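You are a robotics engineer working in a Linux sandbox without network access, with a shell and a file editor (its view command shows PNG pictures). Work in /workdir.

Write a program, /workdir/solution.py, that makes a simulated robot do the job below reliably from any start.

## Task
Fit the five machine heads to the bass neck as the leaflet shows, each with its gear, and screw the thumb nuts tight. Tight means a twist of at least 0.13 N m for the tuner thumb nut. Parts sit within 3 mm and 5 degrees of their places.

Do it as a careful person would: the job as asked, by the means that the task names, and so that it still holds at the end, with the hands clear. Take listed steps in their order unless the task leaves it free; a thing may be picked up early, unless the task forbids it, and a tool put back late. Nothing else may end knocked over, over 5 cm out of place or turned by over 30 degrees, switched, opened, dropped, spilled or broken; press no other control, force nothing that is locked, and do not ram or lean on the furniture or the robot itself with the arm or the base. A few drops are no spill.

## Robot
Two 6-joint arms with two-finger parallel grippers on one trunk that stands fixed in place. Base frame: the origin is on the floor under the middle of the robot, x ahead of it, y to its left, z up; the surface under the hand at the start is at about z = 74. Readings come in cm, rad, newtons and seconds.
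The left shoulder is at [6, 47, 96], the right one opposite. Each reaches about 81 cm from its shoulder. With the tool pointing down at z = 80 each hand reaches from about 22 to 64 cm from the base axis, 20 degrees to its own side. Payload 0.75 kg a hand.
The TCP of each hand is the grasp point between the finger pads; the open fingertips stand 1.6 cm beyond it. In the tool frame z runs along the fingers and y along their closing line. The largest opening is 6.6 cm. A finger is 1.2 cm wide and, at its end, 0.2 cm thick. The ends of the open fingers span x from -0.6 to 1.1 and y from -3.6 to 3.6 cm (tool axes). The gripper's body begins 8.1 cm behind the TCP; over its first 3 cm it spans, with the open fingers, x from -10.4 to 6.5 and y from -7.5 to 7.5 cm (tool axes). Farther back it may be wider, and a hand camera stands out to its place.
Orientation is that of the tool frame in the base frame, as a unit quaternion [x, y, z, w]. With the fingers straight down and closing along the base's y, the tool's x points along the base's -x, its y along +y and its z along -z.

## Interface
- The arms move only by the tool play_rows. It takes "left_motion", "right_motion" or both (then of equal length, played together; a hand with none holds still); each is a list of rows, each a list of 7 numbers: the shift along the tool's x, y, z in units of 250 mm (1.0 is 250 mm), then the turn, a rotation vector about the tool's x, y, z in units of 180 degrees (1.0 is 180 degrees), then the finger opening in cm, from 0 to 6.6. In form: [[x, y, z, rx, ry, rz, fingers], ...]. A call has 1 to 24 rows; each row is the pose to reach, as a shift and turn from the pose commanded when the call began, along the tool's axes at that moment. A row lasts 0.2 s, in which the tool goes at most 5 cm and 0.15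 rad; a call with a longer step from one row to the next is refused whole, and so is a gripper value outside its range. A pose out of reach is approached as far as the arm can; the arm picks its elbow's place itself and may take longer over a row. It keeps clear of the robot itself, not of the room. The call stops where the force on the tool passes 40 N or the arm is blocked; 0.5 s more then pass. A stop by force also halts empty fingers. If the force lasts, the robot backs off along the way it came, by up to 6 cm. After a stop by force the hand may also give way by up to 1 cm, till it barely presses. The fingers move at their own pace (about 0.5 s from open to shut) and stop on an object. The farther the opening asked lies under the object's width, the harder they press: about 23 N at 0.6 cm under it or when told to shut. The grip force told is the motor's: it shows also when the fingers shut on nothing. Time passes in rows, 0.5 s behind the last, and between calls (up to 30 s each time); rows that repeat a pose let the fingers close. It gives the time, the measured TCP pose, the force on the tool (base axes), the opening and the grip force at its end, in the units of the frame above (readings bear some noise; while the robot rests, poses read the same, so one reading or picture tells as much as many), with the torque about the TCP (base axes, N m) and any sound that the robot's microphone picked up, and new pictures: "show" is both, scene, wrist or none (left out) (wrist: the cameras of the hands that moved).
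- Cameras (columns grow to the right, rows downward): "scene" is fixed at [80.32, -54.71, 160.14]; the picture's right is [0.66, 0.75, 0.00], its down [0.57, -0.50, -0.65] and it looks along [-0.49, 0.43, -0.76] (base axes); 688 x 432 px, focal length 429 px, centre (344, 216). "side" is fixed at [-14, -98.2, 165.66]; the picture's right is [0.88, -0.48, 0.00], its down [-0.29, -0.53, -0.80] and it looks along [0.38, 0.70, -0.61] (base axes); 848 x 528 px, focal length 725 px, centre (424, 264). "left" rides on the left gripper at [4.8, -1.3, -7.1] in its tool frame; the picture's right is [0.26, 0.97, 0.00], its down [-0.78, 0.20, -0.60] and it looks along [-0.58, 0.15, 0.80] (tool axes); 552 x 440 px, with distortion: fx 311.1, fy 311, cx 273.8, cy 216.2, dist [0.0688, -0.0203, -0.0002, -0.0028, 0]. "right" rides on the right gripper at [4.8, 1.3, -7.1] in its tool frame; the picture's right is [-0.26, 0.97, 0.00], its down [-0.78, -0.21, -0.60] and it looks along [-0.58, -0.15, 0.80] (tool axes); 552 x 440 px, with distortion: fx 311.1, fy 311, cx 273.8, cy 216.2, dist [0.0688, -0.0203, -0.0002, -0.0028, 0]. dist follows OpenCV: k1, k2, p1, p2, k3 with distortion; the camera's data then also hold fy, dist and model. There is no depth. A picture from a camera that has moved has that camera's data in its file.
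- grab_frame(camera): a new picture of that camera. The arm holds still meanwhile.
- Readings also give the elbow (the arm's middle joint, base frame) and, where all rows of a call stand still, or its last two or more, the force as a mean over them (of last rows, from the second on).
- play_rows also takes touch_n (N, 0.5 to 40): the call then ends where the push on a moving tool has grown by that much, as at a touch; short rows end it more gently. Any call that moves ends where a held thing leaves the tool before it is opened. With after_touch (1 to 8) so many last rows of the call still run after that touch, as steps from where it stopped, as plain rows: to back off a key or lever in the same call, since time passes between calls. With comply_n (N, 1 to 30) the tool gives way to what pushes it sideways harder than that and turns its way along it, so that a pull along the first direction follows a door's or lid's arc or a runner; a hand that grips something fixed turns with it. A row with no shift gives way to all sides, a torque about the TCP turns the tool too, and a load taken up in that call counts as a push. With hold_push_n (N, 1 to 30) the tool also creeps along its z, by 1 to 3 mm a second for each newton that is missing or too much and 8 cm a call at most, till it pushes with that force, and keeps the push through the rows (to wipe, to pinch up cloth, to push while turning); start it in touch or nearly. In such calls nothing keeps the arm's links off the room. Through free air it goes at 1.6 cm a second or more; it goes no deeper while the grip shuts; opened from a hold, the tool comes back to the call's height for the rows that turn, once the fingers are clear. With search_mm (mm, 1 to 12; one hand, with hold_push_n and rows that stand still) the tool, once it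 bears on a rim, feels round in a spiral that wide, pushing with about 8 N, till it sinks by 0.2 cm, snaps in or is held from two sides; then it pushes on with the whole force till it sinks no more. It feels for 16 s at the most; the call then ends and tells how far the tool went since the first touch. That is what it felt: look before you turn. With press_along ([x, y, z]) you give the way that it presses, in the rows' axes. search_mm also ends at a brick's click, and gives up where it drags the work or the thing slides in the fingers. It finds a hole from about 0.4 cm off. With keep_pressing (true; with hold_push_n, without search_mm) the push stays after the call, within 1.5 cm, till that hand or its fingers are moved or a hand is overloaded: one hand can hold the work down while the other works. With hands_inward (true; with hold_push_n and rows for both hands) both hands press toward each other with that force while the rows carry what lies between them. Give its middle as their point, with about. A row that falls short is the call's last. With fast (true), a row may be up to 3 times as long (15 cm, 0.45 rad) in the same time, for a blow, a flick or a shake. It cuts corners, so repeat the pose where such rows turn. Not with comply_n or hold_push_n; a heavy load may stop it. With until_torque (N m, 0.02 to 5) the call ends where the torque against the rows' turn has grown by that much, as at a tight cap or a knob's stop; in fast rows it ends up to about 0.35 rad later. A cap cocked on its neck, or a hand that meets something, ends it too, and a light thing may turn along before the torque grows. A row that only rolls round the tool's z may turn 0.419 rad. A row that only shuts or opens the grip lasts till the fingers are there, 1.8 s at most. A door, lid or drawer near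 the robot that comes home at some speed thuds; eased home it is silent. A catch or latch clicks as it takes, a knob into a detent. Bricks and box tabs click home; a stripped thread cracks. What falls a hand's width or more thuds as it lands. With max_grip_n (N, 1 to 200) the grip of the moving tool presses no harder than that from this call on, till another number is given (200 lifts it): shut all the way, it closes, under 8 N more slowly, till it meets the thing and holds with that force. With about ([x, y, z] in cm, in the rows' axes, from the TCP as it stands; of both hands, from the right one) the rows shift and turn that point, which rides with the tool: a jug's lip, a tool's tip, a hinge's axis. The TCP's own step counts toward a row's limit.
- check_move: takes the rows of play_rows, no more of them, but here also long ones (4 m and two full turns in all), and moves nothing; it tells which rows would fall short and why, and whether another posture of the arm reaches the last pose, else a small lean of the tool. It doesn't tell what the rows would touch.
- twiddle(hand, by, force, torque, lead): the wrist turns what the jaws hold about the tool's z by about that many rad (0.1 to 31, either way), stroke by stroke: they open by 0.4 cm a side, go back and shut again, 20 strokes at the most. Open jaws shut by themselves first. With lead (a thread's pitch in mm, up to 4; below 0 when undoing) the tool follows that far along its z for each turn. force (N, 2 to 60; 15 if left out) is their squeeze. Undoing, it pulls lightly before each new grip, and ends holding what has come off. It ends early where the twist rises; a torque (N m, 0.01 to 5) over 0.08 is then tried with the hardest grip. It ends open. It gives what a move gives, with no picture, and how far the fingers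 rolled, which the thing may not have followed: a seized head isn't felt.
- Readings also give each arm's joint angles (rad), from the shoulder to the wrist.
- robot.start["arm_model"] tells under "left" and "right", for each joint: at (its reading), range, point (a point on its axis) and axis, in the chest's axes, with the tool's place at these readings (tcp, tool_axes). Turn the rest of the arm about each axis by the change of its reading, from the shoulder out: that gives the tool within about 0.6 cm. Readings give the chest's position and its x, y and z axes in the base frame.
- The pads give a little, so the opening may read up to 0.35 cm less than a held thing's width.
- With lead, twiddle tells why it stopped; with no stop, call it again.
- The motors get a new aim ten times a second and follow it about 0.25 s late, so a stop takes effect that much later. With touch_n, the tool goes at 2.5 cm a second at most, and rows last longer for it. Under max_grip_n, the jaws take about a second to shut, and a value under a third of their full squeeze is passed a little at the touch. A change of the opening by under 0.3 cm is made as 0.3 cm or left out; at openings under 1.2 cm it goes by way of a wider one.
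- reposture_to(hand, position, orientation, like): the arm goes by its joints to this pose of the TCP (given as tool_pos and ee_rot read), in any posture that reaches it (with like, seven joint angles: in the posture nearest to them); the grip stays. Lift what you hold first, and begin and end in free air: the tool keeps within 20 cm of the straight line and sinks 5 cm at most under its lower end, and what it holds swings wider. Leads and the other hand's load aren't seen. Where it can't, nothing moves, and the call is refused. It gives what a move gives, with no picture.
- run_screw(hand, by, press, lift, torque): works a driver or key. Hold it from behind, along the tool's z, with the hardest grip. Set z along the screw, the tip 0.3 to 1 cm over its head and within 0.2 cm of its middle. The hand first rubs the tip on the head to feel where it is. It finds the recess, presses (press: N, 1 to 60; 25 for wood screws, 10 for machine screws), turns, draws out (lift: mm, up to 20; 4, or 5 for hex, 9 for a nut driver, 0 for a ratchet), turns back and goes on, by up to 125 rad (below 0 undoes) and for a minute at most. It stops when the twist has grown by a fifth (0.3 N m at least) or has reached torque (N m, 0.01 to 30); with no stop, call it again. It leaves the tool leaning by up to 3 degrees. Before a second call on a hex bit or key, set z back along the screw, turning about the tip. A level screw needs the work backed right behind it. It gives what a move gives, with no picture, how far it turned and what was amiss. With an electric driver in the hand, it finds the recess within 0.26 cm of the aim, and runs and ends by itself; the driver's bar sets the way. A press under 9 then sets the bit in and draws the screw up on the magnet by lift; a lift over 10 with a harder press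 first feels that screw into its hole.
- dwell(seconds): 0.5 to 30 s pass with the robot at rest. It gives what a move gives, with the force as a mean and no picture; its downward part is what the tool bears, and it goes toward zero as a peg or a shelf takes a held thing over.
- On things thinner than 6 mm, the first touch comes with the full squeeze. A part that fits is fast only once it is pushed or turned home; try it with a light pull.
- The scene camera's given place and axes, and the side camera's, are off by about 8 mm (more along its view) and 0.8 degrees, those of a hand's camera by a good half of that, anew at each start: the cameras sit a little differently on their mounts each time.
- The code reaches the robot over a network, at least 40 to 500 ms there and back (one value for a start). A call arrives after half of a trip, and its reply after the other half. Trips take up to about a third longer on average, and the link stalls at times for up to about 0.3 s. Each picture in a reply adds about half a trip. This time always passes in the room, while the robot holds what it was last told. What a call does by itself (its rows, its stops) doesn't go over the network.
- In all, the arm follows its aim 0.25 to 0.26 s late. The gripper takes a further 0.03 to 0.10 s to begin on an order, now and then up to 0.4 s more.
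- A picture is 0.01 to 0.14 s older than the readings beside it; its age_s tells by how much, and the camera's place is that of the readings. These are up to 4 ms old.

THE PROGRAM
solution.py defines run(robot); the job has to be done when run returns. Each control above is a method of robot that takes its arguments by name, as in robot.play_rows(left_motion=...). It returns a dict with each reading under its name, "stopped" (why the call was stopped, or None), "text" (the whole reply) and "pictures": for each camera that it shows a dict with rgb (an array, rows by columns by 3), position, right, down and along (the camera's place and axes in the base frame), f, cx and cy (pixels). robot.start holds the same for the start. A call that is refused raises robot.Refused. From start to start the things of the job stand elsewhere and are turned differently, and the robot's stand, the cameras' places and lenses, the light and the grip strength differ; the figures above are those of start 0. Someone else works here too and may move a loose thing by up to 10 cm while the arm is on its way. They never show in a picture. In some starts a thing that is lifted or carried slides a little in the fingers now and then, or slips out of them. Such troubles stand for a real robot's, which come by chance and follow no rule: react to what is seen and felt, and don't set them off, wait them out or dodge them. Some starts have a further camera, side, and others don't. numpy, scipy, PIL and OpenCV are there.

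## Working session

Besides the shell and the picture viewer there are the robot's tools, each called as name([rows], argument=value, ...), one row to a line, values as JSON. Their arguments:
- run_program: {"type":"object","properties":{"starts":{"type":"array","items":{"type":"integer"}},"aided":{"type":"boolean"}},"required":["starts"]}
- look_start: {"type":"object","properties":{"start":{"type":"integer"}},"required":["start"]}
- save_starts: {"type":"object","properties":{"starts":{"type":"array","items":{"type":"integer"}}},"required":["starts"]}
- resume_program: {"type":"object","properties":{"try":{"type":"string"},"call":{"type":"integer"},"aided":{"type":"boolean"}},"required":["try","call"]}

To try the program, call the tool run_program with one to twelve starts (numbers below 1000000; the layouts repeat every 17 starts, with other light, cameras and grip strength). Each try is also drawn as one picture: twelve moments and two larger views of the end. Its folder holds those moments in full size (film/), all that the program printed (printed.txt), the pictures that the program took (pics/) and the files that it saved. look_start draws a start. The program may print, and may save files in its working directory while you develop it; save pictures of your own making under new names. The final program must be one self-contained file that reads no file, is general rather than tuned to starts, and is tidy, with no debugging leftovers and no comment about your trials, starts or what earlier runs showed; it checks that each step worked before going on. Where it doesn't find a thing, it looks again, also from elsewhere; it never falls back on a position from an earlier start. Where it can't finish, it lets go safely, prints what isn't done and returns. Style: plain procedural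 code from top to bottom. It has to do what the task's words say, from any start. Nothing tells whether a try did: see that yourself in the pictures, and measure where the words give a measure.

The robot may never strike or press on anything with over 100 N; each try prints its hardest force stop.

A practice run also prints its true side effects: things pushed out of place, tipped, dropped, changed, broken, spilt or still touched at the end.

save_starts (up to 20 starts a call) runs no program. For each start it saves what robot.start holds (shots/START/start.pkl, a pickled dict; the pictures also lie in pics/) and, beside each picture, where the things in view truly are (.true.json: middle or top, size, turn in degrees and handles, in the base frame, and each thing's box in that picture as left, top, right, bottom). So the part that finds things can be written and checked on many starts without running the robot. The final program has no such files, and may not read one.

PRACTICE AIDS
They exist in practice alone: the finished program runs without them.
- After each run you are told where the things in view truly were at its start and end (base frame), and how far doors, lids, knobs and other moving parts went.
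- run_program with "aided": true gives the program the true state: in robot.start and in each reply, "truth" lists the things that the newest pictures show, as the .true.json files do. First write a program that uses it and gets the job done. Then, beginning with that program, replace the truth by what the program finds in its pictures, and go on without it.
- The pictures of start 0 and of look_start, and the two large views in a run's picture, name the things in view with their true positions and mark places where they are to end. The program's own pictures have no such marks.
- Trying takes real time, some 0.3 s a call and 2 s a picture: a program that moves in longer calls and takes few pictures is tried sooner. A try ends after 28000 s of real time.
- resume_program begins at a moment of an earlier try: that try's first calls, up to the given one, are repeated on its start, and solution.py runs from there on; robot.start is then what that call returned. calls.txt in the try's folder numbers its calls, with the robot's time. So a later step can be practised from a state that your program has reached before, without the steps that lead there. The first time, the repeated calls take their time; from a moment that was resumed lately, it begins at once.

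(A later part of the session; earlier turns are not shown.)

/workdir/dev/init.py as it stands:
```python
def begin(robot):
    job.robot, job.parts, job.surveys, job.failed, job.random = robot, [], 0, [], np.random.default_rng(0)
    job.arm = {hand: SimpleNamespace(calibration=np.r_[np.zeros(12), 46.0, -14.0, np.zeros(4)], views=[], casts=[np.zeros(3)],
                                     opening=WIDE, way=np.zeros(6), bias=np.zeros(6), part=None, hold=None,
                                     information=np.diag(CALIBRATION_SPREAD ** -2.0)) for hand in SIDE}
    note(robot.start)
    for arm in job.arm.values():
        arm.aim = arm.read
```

```bash
cd /workdir && ls && wc -l src/*.py && cat dev/build.py && cat exp/e27.py && cat exp/full.py
```

```text
dev
exp
old
pics
runs
shots
solution.py
src
start0
v
   101 src/10_math.py
   169 src/20_arm.py
    80 src/30_camera.py
   223 src/35_room.py
   116 src/40_holes.py
    93 src/45_survey.py
   175 src/50_shapes.py
   256 src/55_find.py
   220 src/60_grasps.py
   279 src/65_handle.py
    89 src/70_screw.py
   322 src/80_job.py
  2123 total
import sys,glob
parts=[open(f).read() for f in sorted(glob.glob('/workdir/src/*.py'))]
txt=''.join(parts)
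if len(sys.argv)>1:
    if 'def begin(' not in txt: txt+=open('/workdir/dev/init.py').read()
    txt+='\n'+open('/workdir/dev/tools.py').read()
    for f in sys.argv[1:]: txt+='\n'+open(f).read()
open('/workdir/solution.py','w').write(txt.rstrip()+'\n')
compile(txt,'solution.py','exec')
_to_do=to_do
def to_do(): return [s for s in _to_do() if s[0] is not NUT or s[1]<1]
@guarded
def run(robot):
    restore(robot,'/workdir/runs/050_start17/cp_brass.pkl')
    assemble()
    print('END', job.robot.n, job.reply['clock'])
_run = run
@guarded
def run(robot):
    _run(Counted(robot))
    print('END', job.robot.n, job.reply['clock'], 'cpu', _time.process_time())
```

```bash
cd /workdir && cat src/10_math.py src/20_arm.py
```

```text
"""Fit five machine heads, their gears and their thumb nuts to the bass neck.

Lengths are in cm. Places are given in the board's frame: its origin is on the floor under
the middle of the work board, x runs across the board away from the robot, y along it toward
the headstock, z up. Each arm is calibrated against the holes in the headstock and the racks.
"""
from collections import Counter
from types import SimpleNamespace

import cv2
import numpy as np
from scipy import ndimage
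from scipy.spatial.transform import Rotation

inv, norm = np.linalg.inv, np.linalg.norm
UP = np.array([0.0, 0.0, 1.0])
DOWN = np.diag([-1.0, 1.0, -1.0])
job = SimpleNamespace()


class Trouble(Exception):
    """A step that did not work."""


# ---------------------------------------------------------------- poses

def turn(vector):
    return cv2.Rodrigues(np.asarray(vector, float))[0]


def turn_of(R):
    return Rotation.from_matrix(R[..., :3, :3]).as_rotvec()


def rot_x(a):
    return turn([a, 0, 0])


def rot_y(a):
    return turn([0, a, 0])


def rot_z(a):
    return turn([0, 0, a])


def unit(v):
    return np.asarray(v, float) / norm(v, axis=-1, keepdims=True)


def wrap(a):
    return (a + np.pi) % (2 * np.pi) - np.pi


def pose(R=np.eye(3), p=(0, 0, 0)):
    T = np.eye(4)
    T[:3, :3], T[:3, 3] = R, p
    return T


def shifted(T, by):
    return pose(p=by) @ T


def turned(T, vector, about):
    R = turn(vector)
    return pose(R, about - R @ about) @ T


def nudged(T, x):
    """T moved in its own axes by a shift x[:3] and a turn x[3:]."""
    return T @ pose(turn(x[3:6]), x[:3])


def apply(T, points):
    return np.asarray(points, float) @ T[:3, :3].T + T[:3, 3]


def blend(A, B, share):
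    R = turn(turn_of(B[:3, :3] @ A[:3, :3].T) * share) @ A[:3, :3]
    return pose(R, A[:3, 3] + (B[:3, 3] - A[:3, 3]) * share)


def gap(A, B):
    """Distance and angle between two poses."""
    cos = (np.trace(A[:3, :3].T @ B[:3, :3]) - 1) / 2
    return norm(A[:3, 3] - B[:3, 3]), np.arccos(np.clip(cos, -1, 1))


def solve(residual, x, spread, scale, rounds=4):
    """Robust least squares with a Gaussian prior about zero; gives x and its information."""
    x, prior = np.array(x, float), np.diag(1 / np.square(spread))
    for _ in range(rounds):
        r = residual(x)
        J = np.stack([(residual(x + 1e-5 * e) - r) / 1e-5 for e in np.eye(len(x))], 1) / scale
        w = 1 / (1 + (r / (2 * scale)) ** 2)
        information = J.T @ (J * w[:, None]) + prior
        x -= np.linalg.solve(information, J.T @ (w * r / scale) + prior @ x)
    return x, information


# ---------------------------------------------------------------- the arms

SIDE = {"left": -1, "right": 1}
OTHER = {"left": "right", "right": "left"}
UPPER_ARM, FOREARM, HAND, ELBOW_OFFSET = 30.59, 30.0, 19.975, 0.1974
LOWEST = np.array([-2.95, -1.7, 0.42, -2.95, 0.16, -2.98])
HIGHEST = np.array([2.95, 1.2, 2.98, 2.95, 2.14, 2.98])
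FRICTION = np.array([4.3, 14.0, 5.5, 2.0, 1.5, 4.5]) / 1000   # rad by which a joint trails its aim
WIDE = 6.6


def shoulder(hand):
    return np.array([6.0, -47.0 * SIDE[hand], 96.0])


def links(hand, q):
    """Axis and place of each joint, and the tool's pose, in the base frame."""
    s, start = SIDE[hand], shoulder(hand)
    A = rot_z(s * q[0])
    elbow = start + A @ rot_y(q[1] + ELBOW_OFFSET)[:, 2] * UPPER_ARM
    B = A @ rot_y(q[1] + q[2])
    wrist = elbow + B[:, 2] * FOREARM
    C = B @ rot_z(s * q[3])
    R = C @ rot_y(q[4]) @ rot_z(s * q[5])
    axes = np.array([s * UP, A[:, 1], A[:, 1], s * B[:, 2], C[:, 1], s * R[:, 2]])
    return axes, np.array([start, start, elbow, wrist, wrist, wrist]), pose(R, wrist + R[:, 2] * HAND)


def forward(hand, q):
    return links(hand, q)[2]


def jacobian(hand, q):
    axes, places, T = links(hand, q)
    return np.vstack([np.cross(axes, T[:3, 3] - places).T, axes.T])


def inverse(hand, T):
    """Joint angles for one or many tool poses in the base frame; a stretched arm if too far."""
    s = SIDE[hand]
    w = T[..., :3, 3] - T[..., :3, 2] * HAND - shoulder(hand)
    d = norm(w, axis=-1)
    swing, slope = np.arctan2(w[..., 1], w[..., 0]), np.arccos(w[..., 2] / d)
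    a = np.arccos(np.clip((UPPER_ARM ** 2 + d * d - FOREARM ** 2) / (2 * UPPER_ARM * d), -1, 1))
    b = np.arccos(np.clip((FOREARM ** 2 + d * d - UPPER_ARM ** 2) / (2 * FOREARM * d), -1, 1))
    forearm = Rotation.from_euler("ZY", np.stack([swing, slope + b], -1)).as_matrix()
    M = np.swapaxes(forearm, -1, -2) @ T[..., :3, :3]
    return np.stack([s * swing, slope - a - ELBOW_OFFSET, a + b + ELBOW_OFFSET,
                     s * np.arctan2(M[..., 1, 2], M[..., 0, 2]), np.arccos(np.clip(M[..., 2, 2], -1, 1)),
                     s * np.arctan2(M[..., 2, 1], -M[..., 2, 0])], -1)


def slack(q):
    """How far the joint nearest to the end of its useful range is from it."""
    return (np.minimum(q - LOWEST, HIGHEST - q) * [1, 1.5, 0.6, 1, 1, 1]).min(-1)


def true_pose(hand, q, calibration=None):
    """Where the tool truly is on the board when its joints read q."""
    c = job.arm[hand].calibration if calibration is None else calibration
    return shifted(forward(hand, q + c[:6]), -c[12:15])


def joints_for(hand, T):
    """The joint readings that truly put the tool at T."""
    c = job.arm[hand].calibration
    return inverse(hand, shifted(T, c[12:15])) - c[:6]


def tool(hand):
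    return true_pose(hand, job.arm[hand].q)


def note(reply):
    job.reply = reply
    for hand, arm in job.arm.items():
        arm.read = pose(Rotation.from_quat(reply[hand + "_ee_rot"]).as_matrix(), reply[hand + "_tool_pos"])
        arm.joints = np.delete(reply[hand + "_joint angles"], 2)
        arm.q, arm.width = reading(hand, arm.read), reply[hand + "_width"]
        arm.force, arm.moment = np.array(reply[hand + "_contact_force"]), np.array(reply[hand + "_moment"])


def reading(hand, T):
    """The joint angles of a pose that the arm has just read, with its wrist bent as it is."""
    q = inverse(hand, T)
    if job.arm[hand].joints[4] < 0:
        q[3:] = wrap(q[3] + np.pi), -q[4], wrap(q[5] + np.pi)
    return q


def play(hand, aims, openings=None, **options):
    """Send tool aims (base frame) as rows. Gives the reason if the robot stopped."""
    arm = job.arm[hand]
    openings = np.broadcast_to(arm.opening if openings is None else openings, len(aims))
    show, done = options.pop("show", None), 0
    while done < len(aims):
        rows = []
        for aim, opening in zip(aims[done:done + 24], openings[done:]):
            D = inv(arm.aim) @ aim
            if norm(turn_of(D)) > 2.6:
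                break
            rows.append([round(float(v), 8) for v in (*D[:3, 3] / 25, *turn_of(D) / np.pi, opening)])
        done += len(rows)
        if show and done == len(aims):
            options["show"] = show
        note(job.robot.play_rows(**{hand + "_motion": rows}, **options))
        arm.aim, arm.opening = aims[done - 1], float(openings[done - 1])
        if job.reply["stopped"] or "out of reach" in job.reply["text"]:
            arm.aim, arm.bias = arm.read, np.zeros(6)
            return job.reply["stopped"] or "out of reach"
    return None


def friction(q):
    """The shoulder's friction grows with the arm's outreach."""
    outreach = UPPER_ARM * np.sin(q[1] + ELBOW_OFFSET) + FOREARM * np.sin(q[1] + q[2])
    return FRICTION * [1, np.clip(outreach / 50, 0.3, 1.2), 1, 1, 1, 1]


def aims_for(hand, path):
    """Aims that lead through these joint readings, each joint ahead by its friction and its usual miss."""
    arm = job.arm[hand]
    last, aims = arm.q.copy(), []
    for q in path:
        moves = abs(q - last) > 0.0003
        arm.way[moves], last[moves] = np.sign(q - last)[moves], q[moves]
        aim, before = forward(hand, q + arm.bias + arm.way * friction(q)), aims[-1] if aims else arm.aim
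        steps = int(max(gap(before, aim) / np.array([4.8, 0.145]))) + 1
        aims += [blend(before, aim, (k + 1) / steps) for k in range(steps)]
    return aims


def follow(hand, path, opening=None, learn=0.6):
    """Set the fingers, go through joint readings and learn from the miss at the end."""
    arm, aims = job.arm[hand], aims_for(hand, path)
    q0 = arm.q  # DEV
    waits = 0 if opening in (None, arm.opening) else 2
    stopped = play(hand, [arm.aim] * waits + aims + aims[-1:], opening)
    LOG.append(dict(tag='follow', hand=hand, n=job.robot.n, q0=q0, path=np.array(path), aims=inverse(hand, np.array(aims)), q=arm.q, way=arm.way.copy(), bias=arm.bias.copy(), stopped=stopped, held=bool(arm.part), force=arm.force))  # DEV
    if stopped:
        raise Trouble("the %s hand was stopped: %s" % (hand, stopped))
    J = jacobian(hand, arm.q) * np.repeat([1, 10], 3)[:, None]
    miss = np.linalg.solve(J.T @ J + np.eye(6), J.T @ J @ wrap(path[-1] - arm.q))
    arm.bias = np.clip(arm.bias + learn * miss, -0.04, 0.04)


def move(hand, goal, step=1.0, learn=0.6):
    """Move the tool straight to the goal."""
    start, q = tool(hand), job.arm[hand].q
    n = int(max(*gap(start, goal) / np.array([step, 0.05 * step]), *abs(joints_for(hand, goal) - q) / 0.08)) + 1
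    path = joints_for(hand, np.array([blend(start, goal, (k + 1) / n) for k in range(n)]))
    if abs(np.diff(np.vstack([q, path]), axis=0)).max() > 0.6 or slack(path).min() < min(slack(q) - 0.02, -0.08):
        raise Trouble("the %s arm can't go straight there" % hand)
    follow(hand, path, learn=learn)


def settle(hand, goal, near):
    """Move the tool to the goal, and again while it stays farther off than near."""
    for _ in range(4):
        move(hand, goal, 0.3)
        if gap(tool(hand), goal)[0] < near:
            return


def set_fingers(hand, opening, **options):
    play(hand, [job.arm[hand].aim] * 2, opening, **options)
    return job.arm[hand].width
```

```bash
cd /workdir && cat src/30_camera.py src/35_room.py src/40_holes.py src/45_survey.py
```

```text
# ---------------------------------------------------------------- pictures

def nominal_mount(hand):
    s = SIDE[hand]
    axes = [[-s * 0.2563, -0.776, -0.5766], [0.9666, -s * 0.2056, -s * 0.1527], [0, -0.5966, 0.8026]]
    return pose(Rotation.from_matrix(axes).as_matrix(), [4.8, 1.3 * s, -7.05])


MOUNT = {hand: nominal_mount(hand) for hand in SIDE}
MAT_TINT = (0.65, -0.08)


def tints(rgb):
    """How much redder and how much bluer than green each pixel is."""
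    level = np.log(rgb.astype(np.float32) + 6)
    return level[..., 0] - level[..., 1], level[..., 2] - level[..., 1]


def as_view(hand, picture):
    """A hand camera's picture together with the joint readings that belong to it."""
    arm = job.arm[hand]
    axes = Rotation.from_matrix(np.stack([picture[k] for k in ("right", "down", "along")], 1)).as_matrix()
    q = reading(hand, pose(axes @ MOUNT[hand][:3, :3].T, arm.read[:3, 3]))
    K = np.array([[picture["f"], 0, picture["cx"]], [0, picture["fy"], picture["cy"]], [0, 0, 1]])
    rgb = np.asarray(picture["rgb"], np.uint8)
    red, blue = tints(cv2.resize(rgb, None, fx=0.2, fy=0.2, interpolation=cv2.INTER_AREA))
    mat = (red > 0.4) & (abs(blue) < 0.22)
    if mat.mean() > 0.1:
        arm.casts.append([np.median(red[mat]) - MAT_TINT[0], 0, np.median(blue[mat]) - MAT_TINT[1]])
    return SimpleNamespace(hand=hand, q=q, width=arm.width, K=K, dist=np.array(picture["dist"], float), rgb=rgb, maps={},
                           gains=np.exp(-np.median(arm.casts[-15:], 0)).astype(np.float32),
                           other=(job.arm[OTHER[hand]].q, job.arm[OTHER[hand]].width))


def snap(hand, opening=None):
    play(hand, [job.arm[hand].aim], opening, show="wrist")
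    return as_view(hand, job.reply["pictures"][hand])


def mount(hand, calibration=None):
    c = job.arm[hand].calibration if calibration is None else calibration
    return nudged(MOUNT[hand], c[6:12])


def camera(view, calibration=None):
    return true_pose(view.hand, view.q, calibration) @ mount(view.hand, calibration)


def project(view, points):
    """Pixels of points given in the camera's frame."""
    depth = np.maximum(points[..., 2], 0.3)
    x, y = points[..., 0] / depth, points[..., 1] / depth
    k1, k2, p1, p2 = view.dist[:4]
    r = np.minimum(x * x + y * y, 2.0)
    g = 1 + k1 * r + k2 * r * r
    flat = np.stack([x * g + 2 * p1 * x * y + p2 * (r + 2 * x * x), y * g + p1 * (r + 2 * y * y) + 2 * p2 * x * y], -1)
    return flat * np.diag(view.K)[:2] + view.K[:2, 2]


def on_level(view, C, pixels, z):
    """Where the rays through these pixels meet the level z."""
    flat = cv2.undistortPoints(np.asarray(pixels, float).reshape(-1, 1, 2), view.K, view.dist)[:, 0]
    rays = np.c_[flat, np.ones(len(flat))] @ C[:3, :3].T
    return C[:3, 3] + rays * ((z - C[2, 3]) / np.minimum(rays[:, 2], -0.02))[:, None]


def in_frame(view, pixels, margin=3):
    return ((pixels > margin) & (pixels < np.array(view.rgb.shape[1::-1]) - 1 - margin)).all(-1)


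def sample(image, pixels):
    pixels = pixels.astype(np.float32)
    return cv2.remap(image, pixels[..., 0], pixels[..., 1], cv2.INTER_LINEAR, borderMode=cv2.BORDER_REPLICATE)


def circle(radius, n, z=0.0):
    a = np.arange(n) * 2 * np.pi / n
    return np.stack([radius * np.cos(a), radius * np.sin(a), np.full(n, z)], 1)


# ---------------------------------------------------------------- keeping clear

def box(low, high):
    low, high = np.array(low, float), np.array(high, float)
    return SimpleNamespace(T=pose(p=(low + high) / 2), half=(high - low) / 2, round=False)


def rod(start, end, radius):
    start, end = np.array(start, float), np.array(end, float)
    R = Rotation.align_vectors([end - start], [UP])[0].as_matrix()
    return SimpleNamespace(T=pose(R, (start + end) / 2), half=np.array([radius, radius, norm(end - start) / 2]), round=True)


def plank(start, end, width, low, high):
    """A level box on the left of the line from start to end."""
    along = end - start
    return placed(pose(rot_z(np.arctan2(along[1], along[0])), [*start, 0]), [box([0, 0, low], [norm(along), width, high])])[0]


def placed(T, solids):
    return [SimpleNamespace(T=T @ s.T, half=s.half, round=s.round) for s in solids]


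def shrunk(solids, by):
    return [SimpleNamespace(T=s.T, half=np.maximum(s.half - by, np.minimum(s.half, 0.2)), round=s.round) for s in solids]


def distance(solids, points, enough=6.0):
    """How far each point is from the nearest solid, up to enough; below zero inside one."""
    flat = np.ascontiguousarray(points.reshape(-1, 3).T, np.float32)
    least = np.full(flat.shape[1], enough, np.float32)
    lowest, highest = flat.min(1, initial=1e6), flat.max(1, initial=-1e6)
    for s in solids:
        R, middle, half = (v.astype(np.float32) for v in (s.T[:3, :3], s.T[:3, 3], s.half))
        reach = abs(R) @ half + np.float32(enough)
        low, high = middle - reach, middle + reach
        if (low < highest).all() and (high > lowest).all():
            near = np.flatnonzero(((flat > low[:, None]) & (flat < high[:, None])).all(0))
            x, y, z = abs(R.T @ (flat[:, near] - middle[:, None]))
            x, y, z = (np.hypot(x, y) - half[0], -enough, z - half[2]) if s.round else (x - half[0], y - half[1], z - half[2])
            outside = np.sqrt(np.maximum(x, 0) ** 2 + np.maximum(y, 0) ** 2 + np.maximum(z, 0) ** 2)
            least[near] = np.minimum(least[near], outside + np.minimum(np.maximum(np.maximum(x, y), z), 0))
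    return least.reshape(points.shape[:-1])


TABLE_TOP, MAT_TOP, RACK_TOP, NECK_TOP = 74.0, 75.3, 78.7, 79.2
PEGS = [np.array([-6.2, -3.5 - 5.6 * k, 76.1]) for k in range(5)]
BENCH = [box([-20.5, -200, 50], [200, 200, TABLE_TOP]), box([-17, -53, 60], [17, 53, MAT_TOP])]
HEADSTOCK_EDGE = np.array([(6.3, 3), (8.3, 7.3), (8.5, 17), (7.5, 22.5), (4.6, 26.2), (1.5, 26.2), (-0.2, 23.5), (-0.3, 16), (-1, 8.3), (1.6, 3)])
NECK = [rod([3.95 + side * heel, -50, z], [3.95 + side * top, 4, z], radius)
        for side in (-1, 1) for heel, top, z, radius in [(2.65, 1.35, 77.8, 0.9), (1.3, 0.5, 78.15, 1.1)]] + [
    box([0.3, -1.5, 75], [7.6, 1.5, 78.1]), box([-1, -47, 75], [9, -41, 78.2]), box([1.6, 3, 77.6], [6.3, 23.6, NECK_TOP])] + [
    plank(start, end, 2.6, 77.6, NECK_TOP) for start, end in zip(HEADSTOCK_EDGE, HEADSTOCK_EDGE[1:])]
RACKS = [box([-6.1, 38.6, 75], [-1.9, 51.3, RACK_TOP]), box([9.9, 31.4, 75], [14.1, 51.3, RACK_TOP])]
LEAFLET, CLOTH = box([18, -25, 74], [45, 25, 100]), box([19, 25, 74], [45, 70, 80])
WOOD = BENCH[1:] + NECK + RACKS
GROUND = BENCH + NECK + RACKS + [rod(peg - UP, peg + 0.3 * UP, 0.6) for peg in PEGS]
FURNITURE = GROUND + [LEAFLET, CLOTH]
STAND = [box([-30, -70, 0], [16, 70, 89.3]), rod([0, 0, 89], [0, 0, 180], 7)] + [   # the robot's own, in the base frame
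    rod(shoulder(hand) - 8 * UP, shoulder(hand) + 4 * UP, 9) for hand in SIDE]
CLUTTER = box([-22, -60, 74], [18, 70, 81.8])   # all that may lie on the bench
WAYS_OUT = [(0, 0), (3, 0), (6, 0), (6, 4), (10, 0), (10, 6), (15, 4), (15, 12), (5, 15), (22, 12)]   # up, and back

# A finger in the tool's frame, from its tip back: z, least x, greatest x, thickness.
FINGER = np.array([[1.62, -0.12, 0.9, 0.17], [0, -0.8, 1.35, 0.68], [-2, -1.55, 1.95, 1.45],
                   [-4, -2.3, 2.55, 2.1], [-5.4, -2.7, 3.3, 2.25], [-6.3, -2.5, 3.1, 2.25]])
LEVELS = np.array([1.62, 1.1, 0.5, -0.2, -1, -2, -3, -4, -5.4, -6.3])
# The fingers' rail, the camera, the motor's housing and the wrist.
BODY = [box([-3.5, -7.6, -9.5], [2.7, 7.6, -7.3]), box([2.7, -2.5, -9], [6.7, 2.5, -6.6]),
        box([-11, -2.5, -13.7], [-3.5, 2.5, -9.3]), box([-4, -4, -22], [4, 4, -9.5])]


def corners(xs, ys, zs):
    return np.array([[x, y, z] for x in xs for y in ys for z in zs], float)


def skin(solids, spacing):
    """Points on the surface of these solids."""
    points = []
    for s in solids:
        grid = corners(*[np.linspace(-1, 1, int(2 * half / spacing) + 2) for half in s.half])
        grid = grid[abs(grid).max(1) == 1]
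        if s.round:
            grid[:, :2] *= (abs(grid[:, :2]).max(1) / (norm(grid[:, :2], axis=1) + 1e-9))[:, None]
        points.append(apply(s.T, grid * s.half))
    return np.vstack(points)


BODY_POINTS = np.vstack([skin(BODY[:3], 2.3), skin(BODY[3:], 6)])


def finger(side, opening, levels=LEVELS):
    rows = np.stack([np.interp(-levels, -FINGER[:, 0], column) for column in FINGER.T], 1)
    return np.array([[low + (high - low) * x, side * (opening / 2 + y * thick), z]
                     for z, low, high, thick in rows for x in (0, 0.5, 1) for y in (0, 1)])


BETWEEN_FINGERS = finger(1, 0, np.arange(-1.5, -6.4, -0.8))[::2]


def gripper_points(opening):
    return np.vstack([finger(-1, opening), finger(1, opening), BODY_POINTS])


def hand_points(hand, opening):
    """Points on the gripper and on what it holds."""
    arm = job.arm[hand]
    held = [apply(arm.hold, skin(arm.part.shape.solids, 1.0))] if arm.part else []
    return np.vstack([gripper_points(opening)] + held)


def gripper_solids(opening):
    rings = [finger(side, opening).reshape(len(LEVELS), -1, 3) for side in (-1, 1)]
    return BODY + [box(f[k:k + 2].min((0, 1)), f[k:k + 2].max((0, 1))) for f in rings for k in range(len(LEVELS) - 1)]


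def arm_solids(hand):
    arm = job.arm[hand]
    start, _, elbow, wrist = links(hand, arm.q + arm.calibration[:6])[1][:4] - arm.calibration[12:15] + [0, 0, 1e-6]
    held = placed(arm.hold, arm.part.shape.solids) if arm.part else []
    return [rod(start, elbow, 4.5), rod(elbow, wrist, 4.5)] + placed(tool(hand), gripper_solids(arm.width) + held)


def solids_of(parts):
    return [solid for part in parts for solid in placed(part.T, part.shape.solids)]


def part_solids(but=None):
    """The parts that no hand holds."""
    return solids_of([p for p in job.parts if p is not but and all(p is not arm.part for arm in job.arm.values())])


def obstacles(but=None):
    board = np.mean([arm.calibration[12:15] for arm in job.arm.values()], 0)
    return FURNITURE + placed(pose(p=-board), STAND) + part_solids(but)


def room(poses, points, solids, enough=3.0):
    """For each tool pose, how much room these points of the tool have, up to enough; those farther back need more."""
    places = points @ np.swapaxes(poses[:, :3, :3], 1, 2) + poses[:, None, :3, 3]
    return (distance(solids, places, enough + 1.2) - 0.08 * np.clip(1.62 - points[:, 2], 0, 15)).min(1, initial=enough)


def joint_way(a, b):
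    n = int(abs(b - a).max() / 0.05) + 1
    return a + (b - a) * (np.arange(1, n + 1) / n)[:, None]


def thinned(hand, path):
    """As few of these joint readings as the longest row allows."""
    kept, poses, last, q = [], [forward(hand, q) for q in path], job.arm[hand].read, job.arm[hand].q
    for k, T in enumerate(poses):
        if k == len(path) - 1 or max(*gap(last, poses[k + 1]) / np.array([4.2, 0.125]), *abs(path[k + 1] - q) / 0.25) > 1:
            kept.append(path[k])
            last, q = T, path[k]
    return kept


def way_out(hand, q, rise, back):
    """Joint readings from q upward, and then back toward the shoulder."""
    T = true_pose(hand, q)
    home = unit((shoulder(hand) - forward(hand, q)[:3, 3]) * [1, 1, 0])
    shares = np.linspace(0, 1, int(rise + back) + 1)[1:, None]
    offsets = rise * np.sqrt(shares) * UP + back * shares ** 2 * home
    return np.vstack([q] + [joints_for(hand, shifted(T, by)) for by in offsets])


def raised(q, angle):
    """Joint readings from q on, with the shoulder alone lifting the arm."""
    return q - np.arange(0, angle, 0.015)[:, None] * [0, 1, 0, 0, 0, 0]


def workable(path):
    return slack(path).min() >= min(slack(path[0]) - 0.01, 0) and abs(np.diff(path, axis=0)).max(initial=0) < 0.6


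def travel(hand, goal, opening=None):
    """Go to the goal, over whatever lies between."""
    arm = job.arm[hand]
    points, near = hand_points(hand, max(arm.width, opening or 0)), obstacles() + arm_solids(OTHER[hand])
    need = min(1.0, *room(np.array([tool(hand), goal]), points, near) - 0.15)
    clutter = [CLUTTER] if gap(tool(hand), goal)[0] > 8 else []

    def free(path, solids, least):
        return room(np.array([true_pose(hand, q) for q in path]), points, solids).min() > least

    outs = []
    for q in (arm.q, joints_for(hand, goal)):
        ways = [way_out(hand, q, rise, back) for rise, back in WAYS_OUT] + [raised(q, angle) for angle in (0.2, 0.35)]
        outs.append([way for way in ways if workable(way) and free(way[-1:], clutter, 0.5)])
    for first, last in sorted(((a, b) for a in outs[0] for b in outs[1]), key=lambda pair: len(pair[0]) + len(pair[1])):
        across = joint_way(first[-1], last[-1])
        path = np.vstack([first[1:], across, last[-2::-1]])
        if free(across[::2], clutter, 0.5) and free(path, near, need):
            return follow(hand, thinned(hand, path), opening)
    raise Trouble("no free way for the %s hand" % hand)


def withdraw(hand):
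    """Get the hand out of a tight spot by the short way that leaves it the most room; after a stop, by another."""
    arm, tried = job.arm[hand], []
    for _ in range(3):
        T, points, near = tool(hand), hand_points(hand, arm.width), obstacles() + arm_solids(OTHER[hand])
        home = unit((shoulder(hand) - arm.read[:3, 3]) * [1, 1, 0])
        ways = [joints_for(hand, np.array([shifted(T, by * unit(direction)) for by in np.arange(0, 5, 0.6)]))
                for direction in (UP, -T[:3, 2], UP - T[:3, 2], UP + home)] + [raised(arm.q, 0.1)]
        merits = [room(np.array([true_pose(hand, q) for q in way]), points, near, 1.0).mean()
                  if workable(way) and k not in tried else -np.inf for k, way in enumerate(ways)]
        tried.append(int(np.argmax(merits)))
        try:
            return follow(hand, ways[tried[-1]][1:])
        except Trouble as trouble:
            print("While drawing back:", trouble)
    raise Trouble("the %s hand is stuck" % hand)


def park(hand):
    s = SIDE[hand]
    goal = true_pose(hand, inverse(hand, pose(rot_z(s * 0.3) @ DOWN, [27, -s * 42, 100])))
    if gap(tool(hand), goal)[0] > 3:
        travel(hand, goal)


# ---------------------------------------------------------------- the board and the calibration

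PIN = np.array([0.0, 1.9, 0.0])
# Seats of a machine head, its paddle along the seat's x: the far side of the headstock comes first.
SEATS = [pose(rot_z(a), [x, y, NECK_TOP]) for x, y, a in
         [(6.1, 17.4, 0), (6.1, 11.6, 0), (1.9, 9.6, np.pi), (1.9, 15.4, np.pi), (1.9, 21.2, np.pi)]]
RACK_SEATS = [pose(rot_z(np.pi), [x, y, RACK_TOP]) for x, y in
              [(-4.0, 41.8), (-4.0, 49.0), (12.0, 34.6), (12.0, 41.8), (12.0, 49.0)]]
HOLES = np.array([apply(T, p) for T in SEATS + RACK_SEATS for p in (np.zeros(3), PIN)])
HOLE_RADII = np.array([0.747, 0.252] * 5 + [0.782, 0.317] * 5)
HEADSTOCK = HOLES[:10].mean(0)
# Expected size of: the joints' offsets, the camera's shift and turn on its mount, the board's place,
# and the shift of the racks against the neck.
CALIBRATION_SPREAD = np.array([0.1, 0.02, 0.02, 0.06, 0.06, 0.04, 0.6, 0.6, 0.6, 0.009, 0.009, 0.009, 300, 300, 1, 0.15, 0.15, 0.05])


def dark_spots(view):
    """Pixel place and radius of each round dark spot on a bright ground."""
    green = cv2.GaussianBlur(view.rgb[..., 1].astype(np.float32), (0, 0), 0.6)
    ground = cv2.morphologyEx(green, cv2.MORPH_CLOSE, np.ones((51, 51), np.uint8))
    spots = []
    for share in (0.72, 0.55):
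        dark = ((green < share * ground) & (ground > 100)).astype(np.uint8)
        for contour in cv2.findContours(dark, cv2.RETR_LIST, cv2.CHAIN_APPROX_NONE)[0]:
            if len(contour) < 7:
                continue
            middle, (short, long), _ = cv2.fitEllipse(contour)
            if 0.35 * long < short and long < 60 and abs(cv2.contourArea(contour) / (np.pi * short * long / 4) - 1) < 0.1:
                if all(norm(np.subtract(middle, s[:2])) > 3 for s in spots):
                    spots.append((*middle, long / 2 + 0.5))
    return np.array(spots).reshape(-1, 3)


def hole_middle(view, C, k, near):
    """The pixel of hole k's middle, from its rim about the pixel near; None if the rim isn't whole."""
    local = apply(inv(C), HOLES[k] + np.vstack([circle(HOLE_RADII[k], 32), np.zeros(3)]))
    pixels = project(view, local)
    rim, middle = pixels[:-1], pixels[-1]
    along = np.roll(rim, 1, 0) - np.roll(rim, -1, 0)
    out = unit(np.stack([along[:, 1], -along[:, 0]], 1))
    out *= np.sign(((rim - middle) * out).sum(1))[:, None]
    bright = view.maps.setdefault("bright", view.rgb[..., :2].mean(2, dtype=np.float32))
    shift, steps = near - rim.mean(0), np.arange(-3.5, 3.6, 0.25)
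    for _ in range(2):
        line = sample(bright, (rim + shift)[:, None] + steps[:, None] * out[:, None])
        rise, at = line[:, 8:] - line[:, :-8], steps[4:-4]
        top = rise.max(1)
        w = np.maximum(rise - top[:, None] / 2, 0) * (abs(at - at[rise.argmax(1)][:, None]) < 1.6) + 1e-9
        offset, A = (w * at).sum(1) / w.sum(1), np.c_[out, np.ones(32)]
        good = (top > 10) & in_frame(view, rim + shift)
        if good.sum() < 28:
            return None
        fit = np.linalg.lstsq(A[good], offset[good], rcond=None)[0]
        shift += fit[:2]
    return middle + shift if (A @ fit - offset)[good].std() < 0.4 and abs(fit[2]) < 1.3 else None


def match_holes(view, reach, enough):
    """Tell which dark spots are which holes, if the board lies within reach of where it is thought."""
    C, spots = camera(view), dark_spots(view)
    if len(spots) < enough:
        return None
    places = on_level(view, C, spots[:, :2], NECK_TOP - 0.2)
    radii = spots[:, 2] * apply(inv(C), places)[:, 2] / view.K[0, 0]
    alike = abs(np.log(np.maximum(radii, 0.01)[:, None] / HOLE_RADII)) < 0.45
    tries = []
    for i, k in zip(*np.nonzero(alike & (HOLE_RADII > 0.5))):
        shift = (places[i] - HOLES[k]) * [1, 1, 0]
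        for angle in (0, -0.06, 0.06) if reach > 1 else (0,):
            if norm(shift) < reach:
                moved = apply(turned(pose(p=-shift), [0, 0, angle], HOLES[k]), places)
                miss = norm(moved[:, None, :2] - HOLES[:, :2], axis=2) + 9 * ~alike
                tries.append((np.maximum(1 - (miss.min(0) / 0.8) ** 2, 0).sum(), shift, miss))
    if not tries:
        return None
    score, shift, miss = max(tries, key=lambda t: t[0])
    rival = max([t[0] for t in tries if norm(t[1] - shift) > 1.5], default=0)
    if score < 0.75 * enough or score < rival + 1:
        return None
    middles = {k: hole_middle(view, shifted(C, -shift), k, spots[miss[:, k].argmin(), :2])
               for k in np.nonzero(miss.min(0) < 0.8)[0]}
    view.holes = {k: p for k, p in middles.items() if p is not None}
    return shift if len(view.holes) >= enough - 1 else None


def hole_misses(view, calibration):
    k = np.array(list(view.holes))
    seen = project(view, apply(inv(camera(view, calibration)), HOLES[k] + (k >= 10)[:, None] * calibration[15:18]))
    return (seen - np.array(list(view.holes.values()))).ravel()


def calibrate(hand, view):
    """Use the holes in this picture, if there are any, to improve the arm's calibration."""
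    arm = job.arm[hand]
    n = len(arm.views)
    shift = match_holes(view, 40 if n == 0 else 3.5 if n < 5 else 1.0, 7 if n == 0 else 5 if n < 5 else 3)
    if shift is None:
        return False
    start = arm.calibration.copy()
    if n == 0:
        start[12:15] += shift
    views = arm.views + [view]

    def misses(c):
        return np.concatenate([hole_misses(v, c) for v in views])

    rough = solve(misses, start, CALIBRATION_SPREAD, 10.0, 4)[0] if n < 6 else start
    calibration, information = solve(misses, rough, CALIBRATION_SPREAD, 0.4, 3)
    if np.median(abs(hole_misses(view, calibration))) > 1.5:
        return False
    arm.views, arm.calibration, arm.information = views, calibration, information
    if not job.arm[OTHER[hand]].views:
        job.arm[OTHER[hand]].calibration[12:15] = calibration[12:15]
    return True


def axes_for(lean, toward, roll):
    """Axes whose z points down, leaning toward a bearing, and whose x points away from the bearing roll."""
    return turn(lean * np.array([np.sin(toward), -np.cos(toward), 0])) @ rot_z(roll) @ DOWN


LOOKING = 4.2   # the least opening that leaves the camera a free view between the fingers
BEARINGS = np.arange(-180, 180, 20) * np.pi / 180
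CAMERA_AXES = np.array([axes_for(lean, toward, roll) for lean in (0.15, 0.4, 0.65, 0.85)
                        for toward in BEARINGS[::1 if lean > 0.5 else 2] for roll in BEARINGS])


def viewpoints(hand, target, distance_, steepest):
    """Tool poses from which the hand's camera has a free view of the target, or else the least hindered ones."""
    R = CAMERA_AXES[-CAMERA_AXES[:, 2, 2] > np.cos(steepest)]
    C = np.tile(np.eye(4), (len(R), 1, 1))
    C[:, :3, :3], C[:, :3, 3] = R, target - R @ (distance_ * unit([0, -0.12, 1]))
    T = C @ inv(mount(hand))
    T = T[slack(joints_for(hand, T)) > 0.1]
    T = T[room(T, gripper_points(max(job.arm[hand].width, LOOKING))[::2], obstacles()) > 1.8]
    sight = target + unit((T @ mount(hand))[:, None, :3, 3] - target) * np.arange(1.5, 9, 0.5)[:, None]
    above = [part for part in job.parts if part.seat is not None and target[2] < NECK_TOP - 1]
    free = distance(FURNITURE + solids_of(above), sight, 1).min(1)
    return T[free > min(0.6, free.max(initial=-1) - 0.3)]


def look(hand, target, distance_, count=1, steepest=0.9, earlier=()):
    """The earlier pictures of the target and so many more, all from well different directions."""
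    park(OTHER[hand])
    arm, views = job.arm[hand], list(earlier)
    for farther in (1, 1.2, 1.5, 1.9):
        choices = viewpoints(hand, target, distance_ * farther, steepest)
        if len(choices) > 15:
            break
    if not len(choices):
        raise Trouble("the %s hand's camera can't get a view" % hand)
    joints, directions = joints_for(hand, choices), unit((choices @ mount(hand))[:, :3, 3] - target)
    for _ in range(count):
        apart = np.min([np.ones(len(choices))] + [norm(directions - unit(camera(view)[:3, 3] - target), axis=1) for view in views], 0)
        travel(hand, choices[np.argmax(apart - 0.1 * abs(joints - arm.q).max(1) + 0.3 * np.minimum(slack(joints), 0.4))])
        views.append(snap(hand, max(arm.opening, LOOKING)))
    return views


def find_board(hand):
    """Look about until the holes of the headstock are found, first where the other hand has seen them."""
    s, views = SIDE[hand], []
    for _ in range(4 if job.arm[OTHER[hand]].views else 0):
        views = look(hand, HEADSTOCK, 25, 1, 0.7, views)
        if calibrate(hand, views[-1]):
            return True
    for x, y in [(51, 3), (51, 3 + 10 * s), (51, 3 - 10 * s), (60, 0), (42, 0), (55, -20), (55, 25)]:
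        for roll, distance_ in ((0.5 * s, 30), (1.0 * s, 25)):
            R = axes_for(0.05, roll, roll)
            q = inverse(hand, pose(R, [x, y, NECK_TOP] - R @ apply(MOUNT[hand], [0, 0, distance_])))
            if slack(q) > -0.1:
                follow(hand, thinned(hand, joint_way(job.arm[hand].q, q)))
                if calibrate(hand, snap(hand)):
                    return True
    return False


def calibrate_arm(hand, count=10):
    """Take the pictures of the holes that teach the most about the arm."""
    arm = job.arm[hand]
    random, choices, lessons = np.random.default_rng(0), [], []
    targets = [(HEADSTOCK, d) for d in (15, 17, 19, 22, 26)] + [(HOLES[10:14].mean(0), 20), (HOLES[14:].mean(0), 22)]
    for target, distance_ in targets[:7 if hand == "left" else 5]:
        poses = viewpoints(hand, target, distance_, 0.7)
        poses = poses[room(poses, gripper_points(WIDE)[::3], [CLUTTER]) > 2.5] if len(poses) else poses
        choices += list(random.permutation(poses)[:18])
    for T in choices:
        view = SimpleNamespace(**{**vars(arm.views[0]), "q": joints_for(hand, T), "maps": {}})
        pixels = project(view, apply(inv(camera(view)), HOLES))
        free = (pixels[:, 1] < 140) | (abs(pixels[:, 0] - view.K[0, 2]) < 0.45 * pixels[:, 1])
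        view.holes = {k: pixels[k] for k in np.nonzero(in_frame(view, pixels, 15) & free)[0]}
        J = np.stack([hole_misses(view, arm.calibration + 1e-5 * e) / 1e-5 for e in np.eye(18)], 1) \
            if len(view.holes) > 5 else np.zeros((1, 18))
        lessons.append(J.T @ J / 0.5 ** 2)
    for _ in range(min(3 * count, len(choices))):
        if len(arm.views) >= count:
            return
        ways = abs(joints_for(hand, np.array(choices)) - arm.q).max(1)
        gains = np.linalg.slogdet(arm.information + np.array(lessons))[1] - np.linalg.slogdet(arm.information)[1]
        k = np.argmax(gains / (1 + ways * (3 if len(arm.views) < 3 else 0.5)))
        lessons.pop(k)
        try:
            travel(hand, choices.pop(k))
        except Trouble:
            continue
        calibrate(hand, snap(hand))
    raise Trouble("the %s arm can't be calibrated" % hand)
```

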